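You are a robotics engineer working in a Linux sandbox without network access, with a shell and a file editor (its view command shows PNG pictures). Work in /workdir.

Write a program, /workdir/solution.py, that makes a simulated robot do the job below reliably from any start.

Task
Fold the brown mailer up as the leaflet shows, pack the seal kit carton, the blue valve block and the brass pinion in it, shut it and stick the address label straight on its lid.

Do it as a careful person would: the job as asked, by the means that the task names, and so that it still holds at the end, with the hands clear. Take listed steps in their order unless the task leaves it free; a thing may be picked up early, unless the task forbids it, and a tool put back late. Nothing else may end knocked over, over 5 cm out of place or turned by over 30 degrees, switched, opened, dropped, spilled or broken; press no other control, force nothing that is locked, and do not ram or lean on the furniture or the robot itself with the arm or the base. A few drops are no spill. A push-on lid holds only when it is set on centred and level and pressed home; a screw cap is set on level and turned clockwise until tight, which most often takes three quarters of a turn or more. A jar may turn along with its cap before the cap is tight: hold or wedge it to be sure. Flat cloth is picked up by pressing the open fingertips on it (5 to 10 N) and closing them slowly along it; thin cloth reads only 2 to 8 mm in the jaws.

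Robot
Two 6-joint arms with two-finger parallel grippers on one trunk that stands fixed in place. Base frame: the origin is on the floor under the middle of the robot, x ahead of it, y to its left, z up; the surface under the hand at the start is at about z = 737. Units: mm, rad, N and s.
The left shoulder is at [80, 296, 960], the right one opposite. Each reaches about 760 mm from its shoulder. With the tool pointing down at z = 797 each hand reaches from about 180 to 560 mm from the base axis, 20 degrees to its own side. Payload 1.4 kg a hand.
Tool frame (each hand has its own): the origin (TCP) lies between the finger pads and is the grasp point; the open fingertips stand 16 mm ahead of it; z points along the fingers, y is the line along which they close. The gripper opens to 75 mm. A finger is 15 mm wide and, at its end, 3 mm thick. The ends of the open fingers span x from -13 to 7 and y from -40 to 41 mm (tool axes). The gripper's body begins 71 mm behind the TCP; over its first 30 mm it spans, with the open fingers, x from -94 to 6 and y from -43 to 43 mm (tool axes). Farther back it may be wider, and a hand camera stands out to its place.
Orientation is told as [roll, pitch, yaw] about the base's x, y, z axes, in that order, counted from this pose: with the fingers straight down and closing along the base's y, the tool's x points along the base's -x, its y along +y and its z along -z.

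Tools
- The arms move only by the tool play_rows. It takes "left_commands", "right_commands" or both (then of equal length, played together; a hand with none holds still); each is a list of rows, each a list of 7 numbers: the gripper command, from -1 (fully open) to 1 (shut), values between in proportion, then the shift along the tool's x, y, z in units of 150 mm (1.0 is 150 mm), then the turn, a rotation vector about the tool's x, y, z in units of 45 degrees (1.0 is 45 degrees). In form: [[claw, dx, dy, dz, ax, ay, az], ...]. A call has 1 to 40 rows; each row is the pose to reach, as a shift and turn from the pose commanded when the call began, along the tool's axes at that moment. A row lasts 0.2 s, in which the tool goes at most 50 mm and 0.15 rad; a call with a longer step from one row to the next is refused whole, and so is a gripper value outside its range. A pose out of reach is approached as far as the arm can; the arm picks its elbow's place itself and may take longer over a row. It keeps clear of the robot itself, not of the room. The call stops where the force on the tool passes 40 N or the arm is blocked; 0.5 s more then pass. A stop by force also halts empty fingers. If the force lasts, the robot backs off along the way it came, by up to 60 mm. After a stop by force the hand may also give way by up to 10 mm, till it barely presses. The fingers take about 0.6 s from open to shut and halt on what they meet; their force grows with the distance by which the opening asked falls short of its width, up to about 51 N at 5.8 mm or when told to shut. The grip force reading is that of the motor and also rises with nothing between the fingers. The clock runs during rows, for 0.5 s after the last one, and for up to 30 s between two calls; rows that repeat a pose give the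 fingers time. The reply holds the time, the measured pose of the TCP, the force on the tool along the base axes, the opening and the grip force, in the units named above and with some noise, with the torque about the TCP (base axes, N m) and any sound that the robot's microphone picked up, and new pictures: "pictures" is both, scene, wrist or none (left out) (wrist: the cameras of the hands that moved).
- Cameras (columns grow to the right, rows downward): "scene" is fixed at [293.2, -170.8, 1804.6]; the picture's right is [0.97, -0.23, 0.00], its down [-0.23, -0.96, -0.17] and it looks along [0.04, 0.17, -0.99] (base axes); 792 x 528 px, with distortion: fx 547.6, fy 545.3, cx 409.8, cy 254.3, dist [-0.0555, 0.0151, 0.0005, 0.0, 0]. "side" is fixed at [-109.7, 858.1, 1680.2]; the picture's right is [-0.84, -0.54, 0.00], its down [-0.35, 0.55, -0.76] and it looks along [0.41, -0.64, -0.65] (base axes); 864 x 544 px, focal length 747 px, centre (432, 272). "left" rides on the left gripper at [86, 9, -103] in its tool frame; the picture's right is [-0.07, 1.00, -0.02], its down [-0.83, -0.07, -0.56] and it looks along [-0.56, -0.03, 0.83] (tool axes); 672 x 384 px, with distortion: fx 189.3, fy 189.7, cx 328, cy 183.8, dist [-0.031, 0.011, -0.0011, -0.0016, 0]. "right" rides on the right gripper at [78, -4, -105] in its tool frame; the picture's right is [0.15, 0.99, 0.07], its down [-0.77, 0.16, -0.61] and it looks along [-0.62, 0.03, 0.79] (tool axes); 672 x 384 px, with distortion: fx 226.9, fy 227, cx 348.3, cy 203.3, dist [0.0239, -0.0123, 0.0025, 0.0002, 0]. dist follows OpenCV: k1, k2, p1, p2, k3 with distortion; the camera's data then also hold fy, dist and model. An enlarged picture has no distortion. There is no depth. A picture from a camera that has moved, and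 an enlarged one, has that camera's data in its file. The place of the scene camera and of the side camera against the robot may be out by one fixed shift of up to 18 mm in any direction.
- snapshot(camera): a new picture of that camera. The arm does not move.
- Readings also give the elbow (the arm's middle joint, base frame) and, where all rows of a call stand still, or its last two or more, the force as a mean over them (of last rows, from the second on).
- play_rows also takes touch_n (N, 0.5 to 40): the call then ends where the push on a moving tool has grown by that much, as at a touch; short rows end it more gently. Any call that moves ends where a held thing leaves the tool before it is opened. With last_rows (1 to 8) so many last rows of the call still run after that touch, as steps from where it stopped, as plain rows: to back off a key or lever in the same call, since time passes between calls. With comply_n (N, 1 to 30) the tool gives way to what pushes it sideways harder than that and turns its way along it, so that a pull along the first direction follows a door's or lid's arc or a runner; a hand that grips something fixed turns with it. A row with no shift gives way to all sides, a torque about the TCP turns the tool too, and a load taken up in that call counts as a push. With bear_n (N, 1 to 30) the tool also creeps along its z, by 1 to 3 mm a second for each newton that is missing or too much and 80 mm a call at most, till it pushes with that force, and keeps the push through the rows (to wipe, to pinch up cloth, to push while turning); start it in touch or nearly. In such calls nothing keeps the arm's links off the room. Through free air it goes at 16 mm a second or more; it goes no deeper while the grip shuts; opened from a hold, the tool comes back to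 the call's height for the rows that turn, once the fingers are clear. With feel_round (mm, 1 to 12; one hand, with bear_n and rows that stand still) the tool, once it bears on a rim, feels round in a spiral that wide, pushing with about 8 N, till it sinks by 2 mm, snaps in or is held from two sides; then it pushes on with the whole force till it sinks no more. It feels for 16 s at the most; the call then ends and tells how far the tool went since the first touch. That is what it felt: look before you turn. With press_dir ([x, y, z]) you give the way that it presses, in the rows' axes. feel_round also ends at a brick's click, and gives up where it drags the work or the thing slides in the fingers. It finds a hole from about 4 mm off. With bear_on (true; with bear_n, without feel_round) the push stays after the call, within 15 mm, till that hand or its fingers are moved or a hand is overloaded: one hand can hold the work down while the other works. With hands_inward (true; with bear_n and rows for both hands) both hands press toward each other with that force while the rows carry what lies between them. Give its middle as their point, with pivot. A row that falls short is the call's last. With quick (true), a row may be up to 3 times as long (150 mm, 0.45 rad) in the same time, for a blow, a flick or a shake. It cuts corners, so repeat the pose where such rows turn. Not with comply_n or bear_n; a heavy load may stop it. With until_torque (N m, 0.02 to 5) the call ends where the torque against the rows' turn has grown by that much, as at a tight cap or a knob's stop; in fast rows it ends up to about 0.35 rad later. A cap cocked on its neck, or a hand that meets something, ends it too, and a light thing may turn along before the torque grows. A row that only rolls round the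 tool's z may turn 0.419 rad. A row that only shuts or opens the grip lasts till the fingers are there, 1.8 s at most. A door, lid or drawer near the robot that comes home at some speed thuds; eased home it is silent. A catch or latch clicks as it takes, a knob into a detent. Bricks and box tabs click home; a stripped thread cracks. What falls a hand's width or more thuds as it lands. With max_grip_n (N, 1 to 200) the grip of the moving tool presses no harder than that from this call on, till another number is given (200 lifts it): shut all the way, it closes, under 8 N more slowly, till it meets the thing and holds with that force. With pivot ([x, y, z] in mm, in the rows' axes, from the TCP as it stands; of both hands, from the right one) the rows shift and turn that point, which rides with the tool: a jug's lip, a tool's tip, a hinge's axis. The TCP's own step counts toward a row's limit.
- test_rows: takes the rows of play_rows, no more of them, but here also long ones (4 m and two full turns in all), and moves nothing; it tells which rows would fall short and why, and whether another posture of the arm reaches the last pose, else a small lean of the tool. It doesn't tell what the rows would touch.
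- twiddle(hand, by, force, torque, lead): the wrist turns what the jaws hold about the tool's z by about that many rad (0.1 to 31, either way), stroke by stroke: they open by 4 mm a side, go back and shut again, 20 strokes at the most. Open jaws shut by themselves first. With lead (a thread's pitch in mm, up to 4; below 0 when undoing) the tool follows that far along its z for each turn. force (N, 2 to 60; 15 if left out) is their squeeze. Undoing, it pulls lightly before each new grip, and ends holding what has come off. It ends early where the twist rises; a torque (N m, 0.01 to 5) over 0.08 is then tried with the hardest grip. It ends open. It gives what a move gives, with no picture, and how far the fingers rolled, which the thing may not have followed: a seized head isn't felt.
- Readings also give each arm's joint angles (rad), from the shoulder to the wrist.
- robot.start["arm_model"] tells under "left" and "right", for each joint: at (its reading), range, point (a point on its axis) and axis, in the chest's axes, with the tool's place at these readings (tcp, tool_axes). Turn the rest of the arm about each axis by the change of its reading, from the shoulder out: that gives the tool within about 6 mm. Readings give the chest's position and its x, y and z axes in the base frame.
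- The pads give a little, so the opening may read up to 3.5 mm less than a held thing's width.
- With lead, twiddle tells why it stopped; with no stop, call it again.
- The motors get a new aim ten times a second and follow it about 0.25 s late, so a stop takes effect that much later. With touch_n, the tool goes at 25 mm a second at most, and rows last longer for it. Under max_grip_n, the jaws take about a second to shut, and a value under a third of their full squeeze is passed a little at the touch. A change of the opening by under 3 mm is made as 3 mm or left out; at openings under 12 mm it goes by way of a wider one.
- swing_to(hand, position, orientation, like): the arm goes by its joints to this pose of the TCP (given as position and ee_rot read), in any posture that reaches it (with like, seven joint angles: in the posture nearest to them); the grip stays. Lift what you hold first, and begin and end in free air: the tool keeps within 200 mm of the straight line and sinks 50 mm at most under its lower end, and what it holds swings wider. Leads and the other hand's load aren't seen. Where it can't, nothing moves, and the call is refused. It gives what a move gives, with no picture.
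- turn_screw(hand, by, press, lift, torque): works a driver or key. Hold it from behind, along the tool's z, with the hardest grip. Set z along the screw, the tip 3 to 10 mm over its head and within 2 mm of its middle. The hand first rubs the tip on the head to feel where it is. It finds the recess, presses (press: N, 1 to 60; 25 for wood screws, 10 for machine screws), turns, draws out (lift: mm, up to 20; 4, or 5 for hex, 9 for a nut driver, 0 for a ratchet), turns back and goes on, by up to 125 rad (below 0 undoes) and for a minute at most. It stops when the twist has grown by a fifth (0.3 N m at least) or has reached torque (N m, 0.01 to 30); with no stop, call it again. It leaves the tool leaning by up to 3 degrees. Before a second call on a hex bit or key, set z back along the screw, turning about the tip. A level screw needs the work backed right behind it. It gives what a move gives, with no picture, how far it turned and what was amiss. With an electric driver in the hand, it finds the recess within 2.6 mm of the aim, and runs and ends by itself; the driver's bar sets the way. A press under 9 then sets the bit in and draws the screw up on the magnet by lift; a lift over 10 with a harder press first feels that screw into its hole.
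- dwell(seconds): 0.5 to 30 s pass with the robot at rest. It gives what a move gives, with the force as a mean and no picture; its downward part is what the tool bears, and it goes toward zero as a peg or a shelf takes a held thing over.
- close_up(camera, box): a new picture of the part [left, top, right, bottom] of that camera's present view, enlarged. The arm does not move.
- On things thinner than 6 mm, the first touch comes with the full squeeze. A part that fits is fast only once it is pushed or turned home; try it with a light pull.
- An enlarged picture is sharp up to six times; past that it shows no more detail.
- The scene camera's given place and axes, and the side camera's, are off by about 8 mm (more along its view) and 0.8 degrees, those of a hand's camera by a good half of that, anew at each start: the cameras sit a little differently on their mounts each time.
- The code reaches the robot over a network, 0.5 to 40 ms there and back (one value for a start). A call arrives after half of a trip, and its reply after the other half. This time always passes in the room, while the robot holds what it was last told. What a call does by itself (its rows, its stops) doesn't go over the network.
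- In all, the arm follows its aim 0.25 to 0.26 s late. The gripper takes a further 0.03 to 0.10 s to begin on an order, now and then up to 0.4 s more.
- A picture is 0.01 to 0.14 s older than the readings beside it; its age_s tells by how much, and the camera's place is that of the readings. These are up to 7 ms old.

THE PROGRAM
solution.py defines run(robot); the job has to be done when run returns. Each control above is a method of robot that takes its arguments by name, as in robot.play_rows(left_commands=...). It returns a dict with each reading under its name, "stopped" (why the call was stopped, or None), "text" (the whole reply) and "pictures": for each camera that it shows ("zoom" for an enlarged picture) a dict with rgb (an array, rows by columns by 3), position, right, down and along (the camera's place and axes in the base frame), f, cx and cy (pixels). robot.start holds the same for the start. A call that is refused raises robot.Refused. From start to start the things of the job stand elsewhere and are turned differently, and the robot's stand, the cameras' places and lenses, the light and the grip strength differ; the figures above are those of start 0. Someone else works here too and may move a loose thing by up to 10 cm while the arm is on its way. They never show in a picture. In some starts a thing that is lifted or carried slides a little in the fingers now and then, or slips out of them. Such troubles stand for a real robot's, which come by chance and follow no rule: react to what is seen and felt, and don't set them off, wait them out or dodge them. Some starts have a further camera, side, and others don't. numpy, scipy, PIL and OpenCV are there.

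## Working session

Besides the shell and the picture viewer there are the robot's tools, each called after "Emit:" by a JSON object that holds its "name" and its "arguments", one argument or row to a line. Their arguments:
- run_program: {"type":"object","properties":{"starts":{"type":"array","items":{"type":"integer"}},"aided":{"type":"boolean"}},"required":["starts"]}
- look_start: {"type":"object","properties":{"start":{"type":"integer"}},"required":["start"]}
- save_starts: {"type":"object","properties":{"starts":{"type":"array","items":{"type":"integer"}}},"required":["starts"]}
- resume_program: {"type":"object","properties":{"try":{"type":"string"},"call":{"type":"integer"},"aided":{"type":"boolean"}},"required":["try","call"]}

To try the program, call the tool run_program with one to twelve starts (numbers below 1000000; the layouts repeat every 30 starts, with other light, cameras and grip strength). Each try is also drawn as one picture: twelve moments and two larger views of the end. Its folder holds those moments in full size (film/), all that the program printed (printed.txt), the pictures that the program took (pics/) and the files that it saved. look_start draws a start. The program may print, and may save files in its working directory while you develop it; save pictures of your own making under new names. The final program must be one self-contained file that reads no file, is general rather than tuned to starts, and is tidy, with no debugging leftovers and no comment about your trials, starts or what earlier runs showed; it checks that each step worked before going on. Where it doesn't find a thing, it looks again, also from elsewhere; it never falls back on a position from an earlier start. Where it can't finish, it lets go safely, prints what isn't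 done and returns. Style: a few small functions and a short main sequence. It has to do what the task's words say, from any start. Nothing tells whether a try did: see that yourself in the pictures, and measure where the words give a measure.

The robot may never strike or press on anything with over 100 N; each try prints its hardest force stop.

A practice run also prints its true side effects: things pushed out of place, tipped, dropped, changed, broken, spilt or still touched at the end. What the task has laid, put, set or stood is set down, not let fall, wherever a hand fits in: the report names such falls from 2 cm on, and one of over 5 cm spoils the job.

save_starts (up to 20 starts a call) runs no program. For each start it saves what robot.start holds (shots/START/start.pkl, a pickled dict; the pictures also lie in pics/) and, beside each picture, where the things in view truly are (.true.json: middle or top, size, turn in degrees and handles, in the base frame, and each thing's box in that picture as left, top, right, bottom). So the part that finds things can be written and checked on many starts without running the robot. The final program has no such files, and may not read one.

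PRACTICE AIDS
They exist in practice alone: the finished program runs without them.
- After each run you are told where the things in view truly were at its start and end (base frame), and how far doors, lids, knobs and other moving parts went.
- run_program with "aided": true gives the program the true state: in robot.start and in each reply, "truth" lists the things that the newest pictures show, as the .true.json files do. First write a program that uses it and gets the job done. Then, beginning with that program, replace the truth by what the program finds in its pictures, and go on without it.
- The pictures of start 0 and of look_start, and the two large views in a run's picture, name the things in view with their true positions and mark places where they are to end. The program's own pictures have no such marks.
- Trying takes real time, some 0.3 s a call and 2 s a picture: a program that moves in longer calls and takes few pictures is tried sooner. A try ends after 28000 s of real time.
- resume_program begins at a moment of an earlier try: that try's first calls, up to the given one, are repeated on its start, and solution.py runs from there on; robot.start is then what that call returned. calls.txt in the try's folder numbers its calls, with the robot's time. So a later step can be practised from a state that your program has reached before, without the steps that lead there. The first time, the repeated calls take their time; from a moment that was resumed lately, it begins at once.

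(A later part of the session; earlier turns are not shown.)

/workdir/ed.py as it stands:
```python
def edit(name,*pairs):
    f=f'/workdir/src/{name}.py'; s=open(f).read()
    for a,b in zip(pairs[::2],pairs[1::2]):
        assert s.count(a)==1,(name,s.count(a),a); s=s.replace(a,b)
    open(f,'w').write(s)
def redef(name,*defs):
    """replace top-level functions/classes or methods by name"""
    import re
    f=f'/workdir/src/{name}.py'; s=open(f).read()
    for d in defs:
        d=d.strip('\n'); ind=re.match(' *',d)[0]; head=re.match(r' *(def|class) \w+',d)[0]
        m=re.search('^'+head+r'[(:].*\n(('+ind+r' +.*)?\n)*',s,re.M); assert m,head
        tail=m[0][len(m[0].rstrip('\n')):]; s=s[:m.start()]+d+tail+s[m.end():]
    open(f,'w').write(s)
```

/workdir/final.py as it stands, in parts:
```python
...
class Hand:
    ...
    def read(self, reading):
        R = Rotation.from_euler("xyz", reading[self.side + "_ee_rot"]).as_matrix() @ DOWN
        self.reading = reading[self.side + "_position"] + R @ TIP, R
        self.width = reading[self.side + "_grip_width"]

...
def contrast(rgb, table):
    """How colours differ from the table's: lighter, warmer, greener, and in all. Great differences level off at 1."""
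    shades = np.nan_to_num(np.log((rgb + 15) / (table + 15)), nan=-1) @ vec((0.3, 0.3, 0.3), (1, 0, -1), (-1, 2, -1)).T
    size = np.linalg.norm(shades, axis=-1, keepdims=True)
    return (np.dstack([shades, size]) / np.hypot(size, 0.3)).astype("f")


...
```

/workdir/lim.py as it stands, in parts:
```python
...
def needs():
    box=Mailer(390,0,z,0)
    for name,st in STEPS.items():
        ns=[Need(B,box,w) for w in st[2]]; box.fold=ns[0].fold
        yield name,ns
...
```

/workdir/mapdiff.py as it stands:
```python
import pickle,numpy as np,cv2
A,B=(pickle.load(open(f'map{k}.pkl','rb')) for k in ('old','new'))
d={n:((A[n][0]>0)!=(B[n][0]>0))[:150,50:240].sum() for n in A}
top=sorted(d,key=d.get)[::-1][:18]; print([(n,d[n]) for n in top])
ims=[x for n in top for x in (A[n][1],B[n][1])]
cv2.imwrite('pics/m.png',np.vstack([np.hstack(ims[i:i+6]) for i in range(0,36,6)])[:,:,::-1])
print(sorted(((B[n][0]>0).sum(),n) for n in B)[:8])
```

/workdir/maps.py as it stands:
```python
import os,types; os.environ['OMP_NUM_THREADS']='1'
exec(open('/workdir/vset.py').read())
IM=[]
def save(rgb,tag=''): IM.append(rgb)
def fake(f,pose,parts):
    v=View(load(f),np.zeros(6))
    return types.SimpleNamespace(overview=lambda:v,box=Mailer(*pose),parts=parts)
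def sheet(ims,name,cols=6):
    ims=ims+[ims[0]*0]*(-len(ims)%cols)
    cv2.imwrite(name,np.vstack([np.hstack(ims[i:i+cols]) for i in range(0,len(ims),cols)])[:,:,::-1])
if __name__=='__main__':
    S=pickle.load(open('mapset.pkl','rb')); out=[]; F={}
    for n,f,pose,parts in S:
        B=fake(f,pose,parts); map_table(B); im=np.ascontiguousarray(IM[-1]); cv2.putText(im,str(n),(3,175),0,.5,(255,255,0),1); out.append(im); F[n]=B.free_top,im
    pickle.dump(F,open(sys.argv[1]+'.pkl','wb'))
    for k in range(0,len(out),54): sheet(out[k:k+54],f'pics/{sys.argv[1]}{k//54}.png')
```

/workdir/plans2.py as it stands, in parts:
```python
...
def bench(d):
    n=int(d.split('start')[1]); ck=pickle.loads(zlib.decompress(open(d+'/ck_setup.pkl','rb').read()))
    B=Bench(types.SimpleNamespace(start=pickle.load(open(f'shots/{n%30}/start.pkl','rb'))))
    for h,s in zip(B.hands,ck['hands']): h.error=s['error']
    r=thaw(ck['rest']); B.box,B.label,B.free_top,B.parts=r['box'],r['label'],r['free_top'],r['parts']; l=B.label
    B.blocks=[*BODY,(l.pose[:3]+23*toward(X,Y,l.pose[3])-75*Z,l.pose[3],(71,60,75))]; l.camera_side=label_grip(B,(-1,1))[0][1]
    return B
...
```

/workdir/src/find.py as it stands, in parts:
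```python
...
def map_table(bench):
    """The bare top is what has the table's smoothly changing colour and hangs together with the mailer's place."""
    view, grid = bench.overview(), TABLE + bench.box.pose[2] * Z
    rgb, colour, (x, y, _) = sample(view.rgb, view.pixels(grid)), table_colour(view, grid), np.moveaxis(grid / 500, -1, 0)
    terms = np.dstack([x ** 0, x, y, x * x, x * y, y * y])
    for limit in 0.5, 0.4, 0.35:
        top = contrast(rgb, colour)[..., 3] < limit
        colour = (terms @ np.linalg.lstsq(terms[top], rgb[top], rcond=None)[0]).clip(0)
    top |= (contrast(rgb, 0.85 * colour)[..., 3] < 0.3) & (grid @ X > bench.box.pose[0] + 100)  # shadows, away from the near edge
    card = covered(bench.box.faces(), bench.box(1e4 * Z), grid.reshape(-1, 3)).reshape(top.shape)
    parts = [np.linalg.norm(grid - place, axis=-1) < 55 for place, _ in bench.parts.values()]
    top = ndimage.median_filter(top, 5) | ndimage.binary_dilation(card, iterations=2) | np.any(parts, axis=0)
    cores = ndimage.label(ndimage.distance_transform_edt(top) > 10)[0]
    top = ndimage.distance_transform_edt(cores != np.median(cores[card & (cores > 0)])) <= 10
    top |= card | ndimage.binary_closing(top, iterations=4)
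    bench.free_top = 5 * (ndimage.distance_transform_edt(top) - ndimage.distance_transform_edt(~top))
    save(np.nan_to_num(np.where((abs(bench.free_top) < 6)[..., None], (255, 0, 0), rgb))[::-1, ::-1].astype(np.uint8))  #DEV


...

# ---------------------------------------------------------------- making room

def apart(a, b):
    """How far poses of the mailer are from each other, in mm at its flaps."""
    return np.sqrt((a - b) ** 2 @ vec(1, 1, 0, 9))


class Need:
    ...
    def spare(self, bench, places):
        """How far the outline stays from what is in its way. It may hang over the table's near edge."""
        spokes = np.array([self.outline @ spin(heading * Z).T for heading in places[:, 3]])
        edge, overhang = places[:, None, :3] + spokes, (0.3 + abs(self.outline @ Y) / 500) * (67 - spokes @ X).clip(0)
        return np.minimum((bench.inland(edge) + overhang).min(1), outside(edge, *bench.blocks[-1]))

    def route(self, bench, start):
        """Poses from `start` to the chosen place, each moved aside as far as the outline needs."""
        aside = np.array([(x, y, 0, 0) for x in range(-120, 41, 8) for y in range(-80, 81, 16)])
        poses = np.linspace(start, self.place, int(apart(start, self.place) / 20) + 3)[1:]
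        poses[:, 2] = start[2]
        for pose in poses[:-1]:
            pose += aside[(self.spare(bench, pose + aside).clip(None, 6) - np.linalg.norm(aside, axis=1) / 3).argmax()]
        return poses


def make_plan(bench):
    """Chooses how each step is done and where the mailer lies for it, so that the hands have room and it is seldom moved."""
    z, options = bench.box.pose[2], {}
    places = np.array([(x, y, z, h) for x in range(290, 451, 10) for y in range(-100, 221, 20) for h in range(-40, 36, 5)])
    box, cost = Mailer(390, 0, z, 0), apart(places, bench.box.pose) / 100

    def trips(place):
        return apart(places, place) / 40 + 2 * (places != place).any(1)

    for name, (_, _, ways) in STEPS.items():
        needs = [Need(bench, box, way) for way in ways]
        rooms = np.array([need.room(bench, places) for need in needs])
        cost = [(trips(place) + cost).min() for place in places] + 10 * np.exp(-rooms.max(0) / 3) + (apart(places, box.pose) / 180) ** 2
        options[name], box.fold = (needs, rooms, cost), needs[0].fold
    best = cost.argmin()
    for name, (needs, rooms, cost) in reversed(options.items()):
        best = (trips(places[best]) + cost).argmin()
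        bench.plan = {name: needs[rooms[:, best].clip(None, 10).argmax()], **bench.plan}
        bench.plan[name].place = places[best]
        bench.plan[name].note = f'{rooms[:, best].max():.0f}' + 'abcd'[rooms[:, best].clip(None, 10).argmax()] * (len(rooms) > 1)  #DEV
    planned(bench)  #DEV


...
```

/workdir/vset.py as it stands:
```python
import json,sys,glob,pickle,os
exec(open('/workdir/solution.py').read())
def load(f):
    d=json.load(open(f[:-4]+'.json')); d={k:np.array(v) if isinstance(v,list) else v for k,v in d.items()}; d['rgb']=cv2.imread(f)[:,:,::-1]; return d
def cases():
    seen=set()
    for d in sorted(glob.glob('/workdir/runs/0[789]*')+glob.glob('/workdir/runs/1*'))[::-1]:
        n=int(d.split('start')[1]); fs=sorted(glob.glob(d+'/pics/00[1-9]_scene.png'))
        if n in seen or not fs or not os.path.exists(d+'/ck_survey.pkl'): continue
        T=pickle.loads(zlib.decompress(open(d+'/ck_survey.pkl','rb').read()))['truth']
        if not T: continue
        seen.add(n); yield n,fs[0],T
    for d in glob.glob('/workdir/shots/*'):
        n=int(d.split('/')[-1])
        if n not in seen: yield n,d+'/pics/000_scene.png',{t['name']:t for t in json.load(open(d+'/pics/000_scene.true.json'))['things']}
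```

View /workdir/pics/m.png

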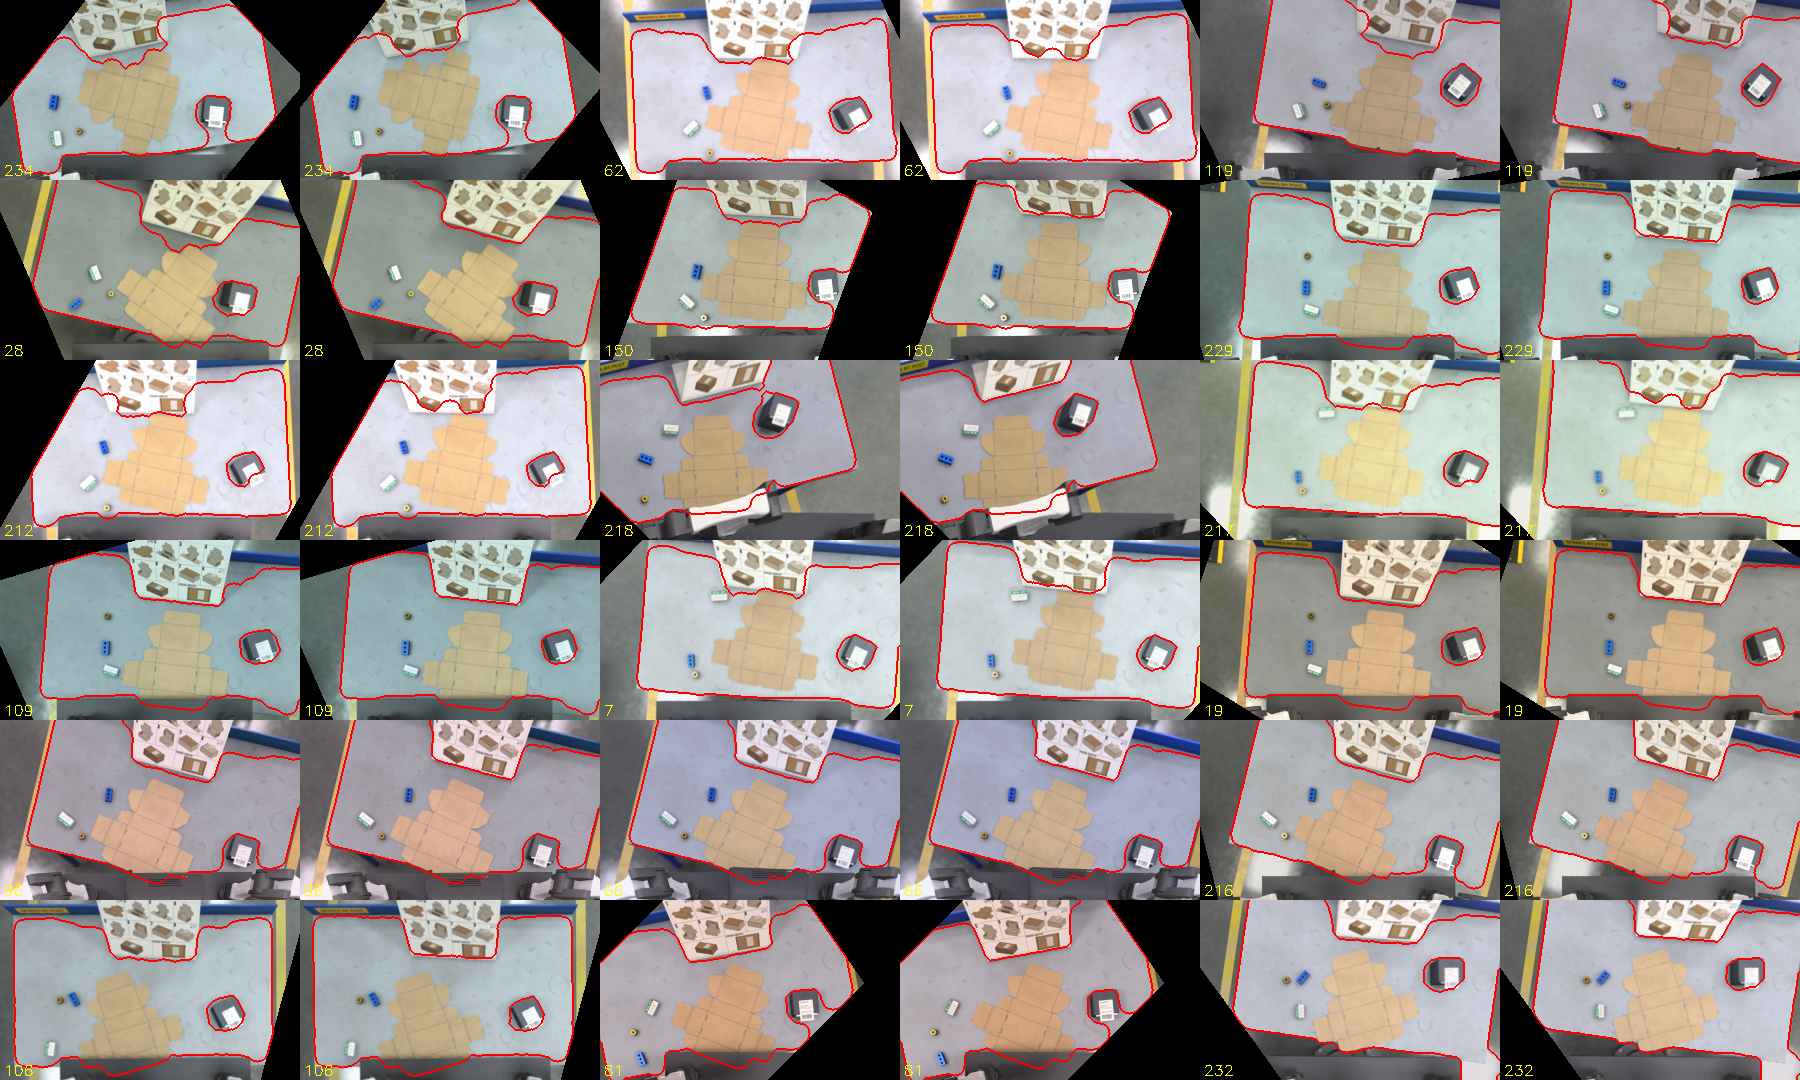

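```bash
cd /workdir; cat > /tmp/e.py <<'E'
exec(open('/workdir/ed.py').read())
edit('find', """    top |= (contrast(rgb, 0.85 * colour)[..., 3] < 0.3) & (grid @ X > bench.box.pose[0] + 100)  # shadows, away from the near edge
""", """    shade = (contrast(rgb, 0.85 * colour)[..., 3] < 0.35) & (grid @ X > bench.box.pose[0] + 100)  # nearer, it may be the floor
    top |= ndimage.binary_erosion(shade, iterations=3)
""")
E
python3 /tmp/e.py; ./mk; python3 maps.py mapnew; sed -i 's/\[:18\]/[:12]/; s/range(0,36,6)/range(0,24,6)/' mapdiff.py; python3 mapdiff.py
```

```text
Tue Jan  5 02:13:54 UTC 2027
[(109, np.int64(303)), (62, np.int64(283)), (26, np.int64(191)), (229, np.int64(175)), (212, np.int64(171)), (28, np.int64(163)), (6, np.int64(153)), (216, np.int64(141)), (66, np.int64(141)), (96, np.int64(137)), (218, np.int64(112)), (119, np.int64(110))]
[(np.int64(23490), 150), (np.int64(24401), 238), (np.int64(25400), 221), (np.int64(26384), 210), (np.int64(26543), 16), (np.int64(27024), 0), (np.int64(27037), 20), (np.int64(27339), 200)]
```

View /workdir/pics/m.png

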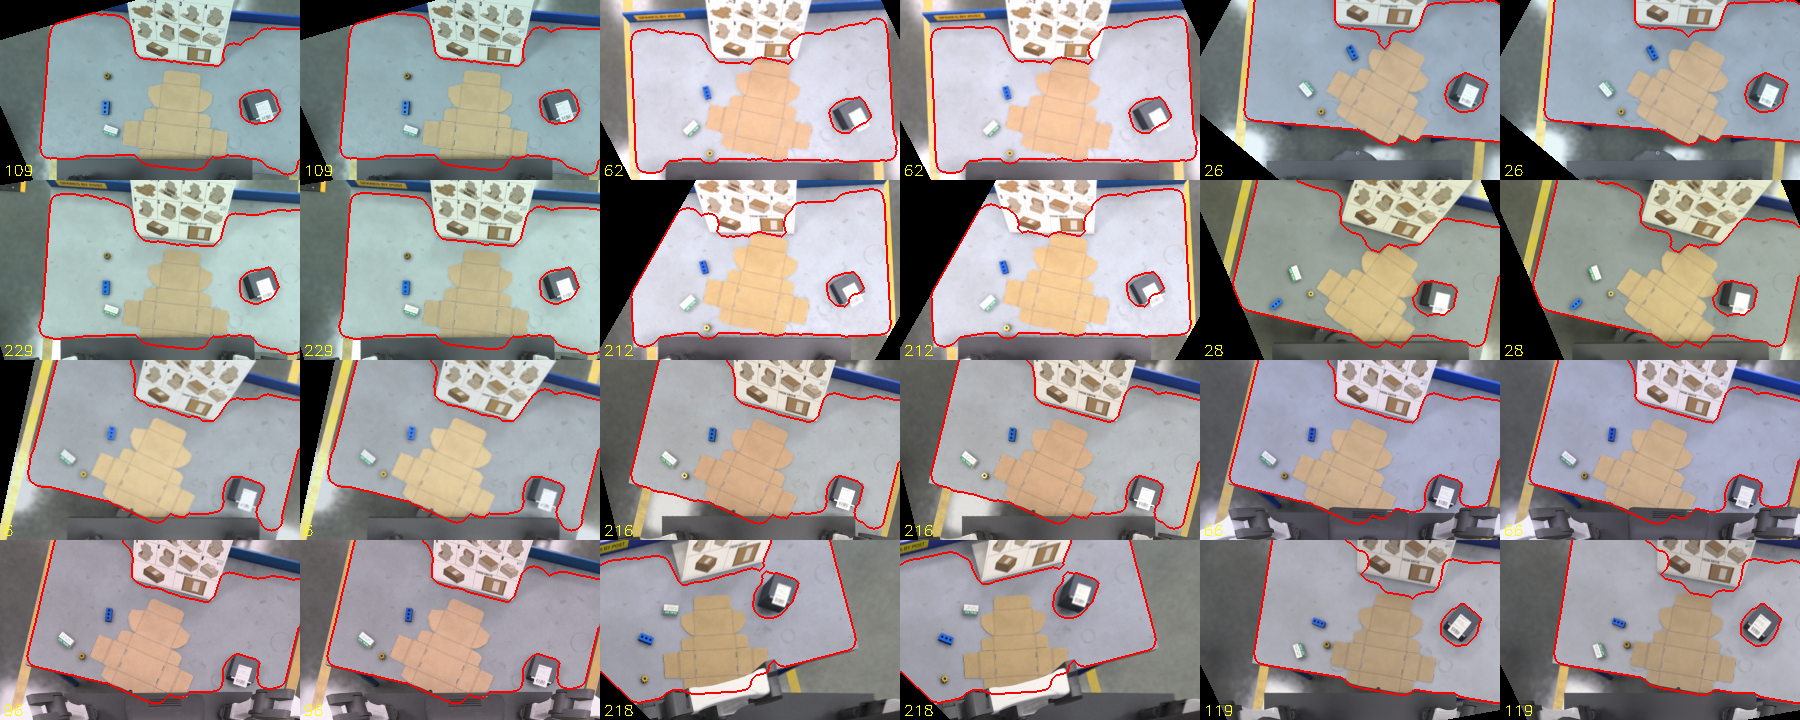

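```bash
cd /workdir; cat > /tmp/e.py <<'E'
exec(open('/workdir/ed.py').read())
edit('find', """    top |= ndimage.binary_erosion(shade, iterations=3)
""", "", """    cores = ndimage.label(""", """    top |= ndimage.binary_erosion(shade | ndimage.binary_dilation(card, iterations=3), iterations=2)
    cores = ndimage.label(""")
E
python3 /tmp/e.py; ./mk; python3 maps.py mapnew; python3 mapdiff.py
```

```text
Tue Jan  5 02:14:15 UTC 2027
[(28, np.int64(542)), (119, np.int64(486)), (234, np.int64(462)), (62, np.int64(366)), (109, np.int64(312)), (26, np.int64(248)), (229, np.int64(246)), (150, np.int64(199)), (216, np.int64(198)), (25, np.int64(197)), (200, np.int64(197)), (96, np.int64(196))]
[(np.int64(23724), 150), (np.int64(24418), 238), (np.int64(25416), 221), (np.int64(26460), 210), (np.int64(26577), 16), (np.int64(27110), 20), (np.int64(27148), 0), (np.int64(27501), 38)]
```

View /workdir/pics/m.png

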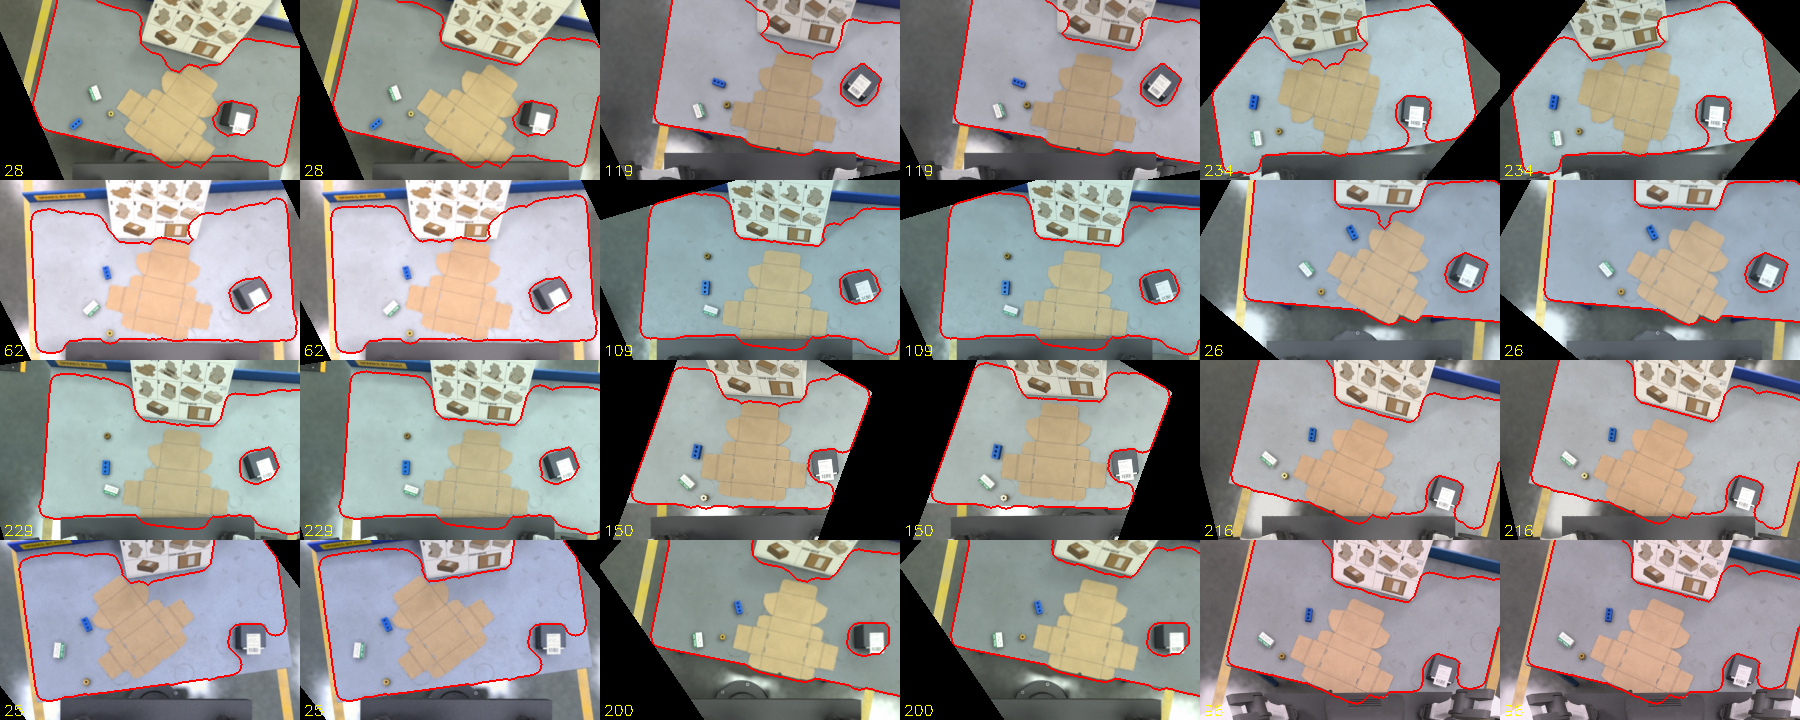

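```bash
cd /workdir; cat > /tmp/e.py <<'E'
exec(open('/workdir/ed.py').read())
edit('find', '''each moved aside as far as the outline needs."""''', '''each moved aside as far as the outline needs, but not under the robot's chest."""''',
"""            pose += aside[(self.spare(bench, pose + aside).clip(None, 6) - np.linalg.norm(aside, axis=1) / 3).argmax()]
""", """            moves = aside[pose[0] + aside[:, 0] >= min(start[0], NEAREST)]
            pose += moves[(self.spare(bench, pose + moves).clip(None, 6) - np.linalg.norm(moves, axis=1) / 3).argmax()]
""", "range(290, 451, 10)", "range(NEAREST, 451, 10)", """making room

""", """making room

NEAREST = 290  # how near to the robot the hands can still work on the mailer


""")
E
python3 /tmp/e.py; sed -n '/^def map_table/,/^def fit/p' src/find.py; cat src/label.py src/shut.py
```

```text
def map_table(bench):
    """The bare top is what has the table's smoothly changing colour and hangs together with the mailer's place."""
    view, grid = bench.overview(), TABLE + bench.box.pose[2] * Z
    rgb, colour, (x, y, _) = sample(view.rgb, view.pixels(grid)), table_colour(view, grid), np.moveaxis(grid / 500, -1, 0)
    terms = np.dstack([x ** 0, x, y, x * x, x * y, y * y])
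    for limit in 0.5, 0.4, 0.35:
        top = contrast(rgb, colour)[..., 3] < limit
        colour = (terms @ np.linalg.lstsq(terms[top], rgb[top], rcond=None)[0]).clip(0)
    shade = (contrast(rgb, 0.85 * colour)[..., 3] < 0.35) & (grid @ X > bench.box.pose[0] + 100)  # nearer, it may be the floor
    card = covered(bench.box.faces(), bench.box(1e4 * Z), grid.reshape(-1, 3)).reshape(top.shape)
    parts = [np.linalg.norm(grid - place, axis=-1) < 55 for place, _ in bench.parts.values()]
    top = ndimage.median_filter(top, 5) | ndimage.binary_dilation(card, iterations=2) | np.any(parts, axis=0)
    top |= ndimage.binary_erosion(shade | ndimage.binary_dilation(card, iterations=3), iterations=2)
    cores = ndimage.label(ndimage.distance_transform_edt(top) > 10)[0]
    top = ndimage.distance_transform_edt(cores != np.median(cores[card & (cores > 0)])) <= 10
    top |= card | ndimage.binary_closing(top, iterations=4)
    bench.free_top = 5 * (ndimage.distance_transform_edt(top) - ndimage.distance_transform_edt(~top))
    save(np.nan_to_num(np.where((abs(bench.free_top) < 6)[..., None], (255, 0, 0), rgb))[::-1, ::-1].astype(np.uint8))  #DEV


def fit_label(view, label):


# ---------------------------------------------------------------- the label

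OFF_MIDDLE = 19  # how far to the right of the lid's middle the leaflet shows the label


def peeling(label, pitch, side):
    """The near finger bends the overhanging end of the label up against the far one; then the hand peels it off."""
    way = toward(X, Y, label.pose[3])
    R, wide = attitude(toward(way, -Z, pitch), side * np.cross(Z, way)), min(20 / np.cos(np.radians(pitch)), 75)

    def lifting(angle, reach, gap, wait=0):
        return to(label.pose[:3] - 14 * way + reach * toward(-way, Z, angle) - 10 * R[:, 2] / R[2, 2] + finger(R, gap, way), R, gap, speed=15, wait=wait)

    start, shut = lifting(0, 45, wide), lifting(40, 34, 0, 1)
    off = shut[0] + 78 * (way + toward(-way, Z, pitch))
    return [to(start[0] - 20 * R[:, 2] + 65 * Z, R, wide), to(start[0] - 20 * R[:, 2], speed=70, wait=0.4), start,
            lifting(0, 32, wide), lifting(18, 31, wide), lifting(36, 31, wide, 0.4), shut,
            to(off, speed=22), to(off - 25 * R[:, 2] + 25 * Z, speed=30)]


def label_grip(bench, sides):
    """The pitch of the hand that takes the label and the side that its camera is on; and the room that they leave it."""
    grips = [(pitch, side) for side in sides for pitch in (45, 50, 55, 40, 60, 65, 35, 70)]
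    return bench.easiest(bench.right, grips, lambda grip: peeling(bench.label, *grip), 7, BODY)


def nudge_feeder(bench):
    """Eases the feeder off and round by a corner, so that a hand fits in between the label and the robot."""
    hand, axes, side = bench.right, spin(bench.label.pose[3] * Z), -np.copysign(1, bench.label.pose[3])
    face, way = bench.label.pose[:3] + axes @ (-27, 50 * side, -28), axes[:, 0]
    bench.go(hand, to(gap=0))
    bench.travel(hand, face - 10 * way + 60 * Z, axes @ attitude((0.15, 0, -1), -side * Y))
    bench.go(hand, to(face - 10 * way, speed=50), to(face + 15 * way, speed=30))
    while (hand.at - face) @ way < 18 and hand.push @ way < 22:
        bench.go(hand, to(force=max(hand.push @ way + 1, 6) * way))
        state(bench, 'nudge')  #DEV
    bench.go(hand, to(face - 3 * way), to(face - 3 * way + 60 * Z))
    find_label(bench)


def on_feeder(view, label):
    """The label is lighter than the table, and the bare feeder darker."""
    face = ground(10 * X, 60, 50, 3) @ spin(label.pose[3] * Z).T + label.pose[:3]
    table = table_colour(view, ground(label.pose[:3] - 75 * Z, 400, 400, 10))
    log('  feeder', np.nanmedian(sample(view.light, view.pixels(face))) / table.mean())  #DEV
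    return np.nanmedian(sample(view.light, view.pixels(face))) > 0.85 * table.mean()


def peel_label(bench):
    find_label(bench)
    hand, label = bench.right, bench.label
    bench.expect(on_feeder(bench.overview(), label), "there is no label on the feeder")
    path = peeling(label, *label_grip(bench, [label.camera_side])[0])
    log('grip', label_grip(bench, [label.camera_side]))  #DEV
    bench.travel(hand, *path[0][:2])
    bench.go(hand, *path[:3])
    short = bench.settle(hand)
    state(bench, 'start')  #DEV
    bench.go(hand, *((p + short, *rest) for p, *rest in path[3:]))
    state(bench, 'peeled')  #DEV
    bench.expect(not on_feeder(bench.view(hand), label), "the label has stayed on the feeder")


def stick_label(bench):
    hand, presser, far = bench.right, bench.left, vec(46, OFF_MIDDLE, 75)
    R = attitude(toward(X, -Z, 30), Y * bench.label.camera_side * hand.sign)
    bench.reach(hand, far + (-60, 0, 90), R)
    bench.work(hand, to(far + 81 * toward(-X, Z, 47) + 8 * Z, speed=50))
    short = bench.settle(hand) @ bench.box.R * (1, hand.sign, 1)
    state(bench, 'over')  #DEV
    length, aside = bench.free_end(hand)
    for a, slack in (47, 0), (30, 0), (15, -1), (4, -2):
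        bench.work(hand, to(far + short - hand.sign * aside * Y + (length + slack) * toward(-X, Z, a), speed=30))
        state(bench, a)  #DEV
    R = attitude((0, -0.6, -1), Y)
    bench.reach(presser, vec(25, 45, 170), R)
    bench.work(presser, to((25, -OFF_MIDDLE, 100), gap=0), *landing(vec(25, -OFF_MIDDLE, 75), 6))
    state(bench, 'press')  #DEV
    bench.go(hand, to(hand.p + finger(hand.R, 16, Z), gap=16, wait=0.6))
    state(bench, 'open')  #DEV
    for _ in range(3):
        bench.go(hand, to(hand.p - 15 * bench.box.R[:, 0], speed=20))
        state(bench, 'out')  #DEV
    bench.go(hand, to(hand.p + 40 * Z))
    bench.park(hand)
    let_go(bench, presser)


def rub_label(bench):
    hand = bench.left
    bench.reach(hand, vec(43, -10, 128), attitude((0, -0.6, -1), Y))
    for x in 43, 27, 11, -5, -21, -37:
        bench.work(hand, to(gap=0), *landing(vec(x, -OFF_MIDDLE, 74), 6), to(force=-6 * Z), to((x, -OFF_MIDDLE, 84)))
    leave(bench, hand, to((0, 50, 130)))


def check_label(bench):
    """Measures the pale patch on the lid."""
    bench.park()
    bench.locate()
    middle, size, turn = cv2.minAreaRect(bench.pale(ground(75 * Z, 124, 170, 1))[:, :2].astype("f"))
    log('  pale', np.round(middle, 1), np.round(size), round((turn + 45) % 90 - 45, 1))  #DEV
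    bench.expect(np.allclose(sorted(size), (64, 96), atol=10), "the whole label is not to be seen on the lid")
    bench.expect(abs((turn + 45) % 90 - 45) < 6 and np.hypot(middle[0], middle[1] + OFF_MIDDLE) < 15, "the label is askew or out of place")


# ---------------------------------------------------------------- shutting

HINGE, TUCK_GRIP = vec(67.5, 0, 74.5), vec(0, 62, 150)
SIDEWAYS, AWAY = attitude((0, -1, -0.75), Z), attitude((0.3, -1, -0.75), Z - X)


def on_lid(angle, p, R=SIDEWAYS, gap=None, force=0 * X, speed=70, wait=0):
    """A waypoint that is given from the hinge of the upright lid, and tips with the lid by `angle`."""
    turn = spin(-angle * Y)
    return to(HINGE + turn @ p, turn @ R, gap, force, speed, wait)


def hold_tuck(bench, hand):
    p = TUCK_GRIP
    bench.reach(hand, *on_lid(0, p + (0, 90, 60), AWAY)[:2])
    bench.work(hand, to(gap=50), on_lid(0, p + (0, 30, 20), AWAY), on_lid(0, p, spin(-8 * Y) @ SIDEWAYS), on_lid(10, p, gap=0, wait=0.6),
               to(force=-10 * Z))
    state(bench, 'hold')  #DEV


def fold_wing(bench, hand):
    """Swings a wing right round onto the lid, and keeps the two pinched together."""
    def straddle(angle, radius, behind, force):
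        ahead, y, _ = radius * toward(Y, X, angle) - 3 * toward(X, -Y, angle)
        return on_lid(10, vec((behind - ahead) / 2, 97 + y, 88), SIDEWAYS, max(ahead + behind, 0), force * toward(-X, -Y, angle))

    bench.reach(hand, *on_lid(10, vec(20, 220, 130), AWAY)[:2])
    bench.work(hand, to(gap=0), on_lid(10, vec(20, 147, 88)))
    for step in (20, 48, 14, 2.5), (50, 48, 14, 3), (75, 48, 14, 3), (95, 46, 14, 3), (120, 44, 10, 2), (145, 42, 4, 1), (165, 38, 2, 0):
        bench.work(hand, straddle(*step))
        state(bench, step[0])  #DEV
    bench.work(hand, on_lid(10, vec(-2, 61, 88), gap=0, wait=0.6), to(force=-10 * Z))
    state(bench, 'pinch'); shot(bench, 'wing', (30, 0, 130))  #DEV


def crease_tuck(bench):
    """The left hand, which has the tuck flap, bends it while the right one holds the lid."""
    for angle in 25, 50, 76, 76, 55, 35:
        turn = spin(-angle * Y)
        bench.work(bench.left, on_lid(10, 129 * Z + turn @ (TUCK_GRIP - 129 * Z), turn @ SIDEWAYS))
        state(bench, angle)  #DEV
        if angle == 88: shot(bench, 'crease', (30, 0, 160))  #DEV


def leave_lid(bench, hand):
    p = bench.where(hand)
    bench.work(hand, to(p), to(gap=18, wait=0.4), to(p + (0, 55, 10), speed=50), to((30, 230, 200), AWAY))
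    state(bench, 'left')  #DEV


def tuck_in(bench):
    """The right hand bends the tuck flap round while the left one holds the lid; together they bring it in behind the front wall."""
    holder, hand = bench.left, bench.right

    def pushing(lid, tuck, force):
        along, normal = toward(Z, -X, lid + tuck), toward(-X, -Z, lid + tuck)
        R = attitude((np.interp(lid + tuck, (90, 170), (0.1, 0.6)), -0.6, -1), Y)
        return to(HINGE + 129 * toward(Z, -X, lid) + 52 * along - 3 * normal - 24 * Y, R, 0, force * normal, 70)

    def both(lid, tuck, force):
        push = pushing(lid, tuck, force)
        hold = on_lid(lid - 4, vec(-2, 61, 88), force=-push[3] * X - np.interp(lid, (20, 50), (8, 2)) * Z)
        bench.move({hand: [bench.box.placed(hand.sign, *push)], holder: [bench.box.placed(holder.sign, *hold)]})
        state(bench, (lid, tuck))  #DEV

    p, R = pushing(24, 10, 0)[:2]
    bench.work(holder, on_lid(28, vec(-2, 61, 88), force=-6 * Z))
    bench.reach(hand, p + (0, 120, 20), R)
    bench.work(hand, pushing(24, 10, 0))
    for tuck, force in (25, 0), (40, 1), (55, 2.5), (70, 4), (85, 5), (100, 6), (112, 6):
        both(32, tuck, force)
    shot(bench, 'tuck', (0, 0, 140))  #DEV
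    bench.expect(np.linalg.norm(hand.p - hand.at) < 25 and bench.meets(hand), "the finger has slipped off the tuck flap")
    for lid in 44, 54, 60, 66:
        both(lid, 112, 5)
    shot(bench, 'in', (0, 0, 110))  #DEV
    both(66, 85, 0)


def press_shut(bench):
    """The right hand takes the lid over from the left one, which slips out, and presses it home."""
    def top(lid):
        return HINGE + 108 * toward(Z, -X, lid) + 2 * Z

    hand, holder, R = bench.right, bench.left, attitude((0.2, -0.5, -1), Y)
    bench.work(hand, to(top(62) + (-55, 0, 20)), to(top(62) + (-20, 0, 40), R), to(top(62) + 15 * Z), to(top(70), force=-5 * Z, speed=50))
    state(bench, 'top')  #DEV
    bench.go(holder, to(gap=12, wait=0.4), to(R=spin(6 * bench.box.R[:, 1]) @ holder.R))
    for x, y, gap in (-6, 61, 14), (-8, 80, 20), (-10, 100, 24), (-10, 140, 26):
        bench.work(holder, on_lid(66, vec(x, y, 88), spin((10 + y / 10) * Y) @ SIDEWAYS, gap, speed=40))
        state(bench, y)  #DEV
    bench.work(holder, to((30, 230, 200), AWAY))
    for lid, force in (70, 3), (78, 4), (86, 5), (90, 8), (90, 15), (90, 20):
        bench.work(hand, to(top(lid), force=-force * Z, speed=40))
        state(bench, (lid, force))  #DEV
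    bench.work(hand, to(bench.where(hand)), to(bench.where(hand) + 20 * Z), to((0, 200, 170), wait=2))
    shot(bench, 'shut', (0, 0, 80))  #DEV


def shut_lid(bench):
    hold_tuck(bench, bench.left)
    fold_wing(bench, bench.right)
    crease_tuck(bench)
    leave_lid(bench, bench.left)
    fold_wing(bench, bench.left)
    leave_lid(bench, bench.right)
    tuck_in(bench)
    press_shut(bench)
    bench.box.folded(90, "front", "back", "lid", "tuck", "left wing", "right wing")
```

```bash
cd /workdir; ./mk; cat sm
```

```text
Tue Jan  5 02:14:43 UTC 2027
#!/bin/bash
# sm RUNPREFIX : summary
cd /workdir; date; for d in $(ls -d runs/$1* | sort -V); do echo "# $d: $(grep '^== ' $d/log.txt | tail -n 1), drags $(( $(grep -c '^\[drag' $d/log.txt) / 2 )), lifts $(grep -c '^\[lift' $d/log.txt), presses $(grep -c '^\[sq' $d/log.txt)"; grep -E '^(RETRY|EXC|VERDICT|NOTE)' $d/log.txt | sed 's/  */ /g' | cut -c1-${2:-260}; done
```

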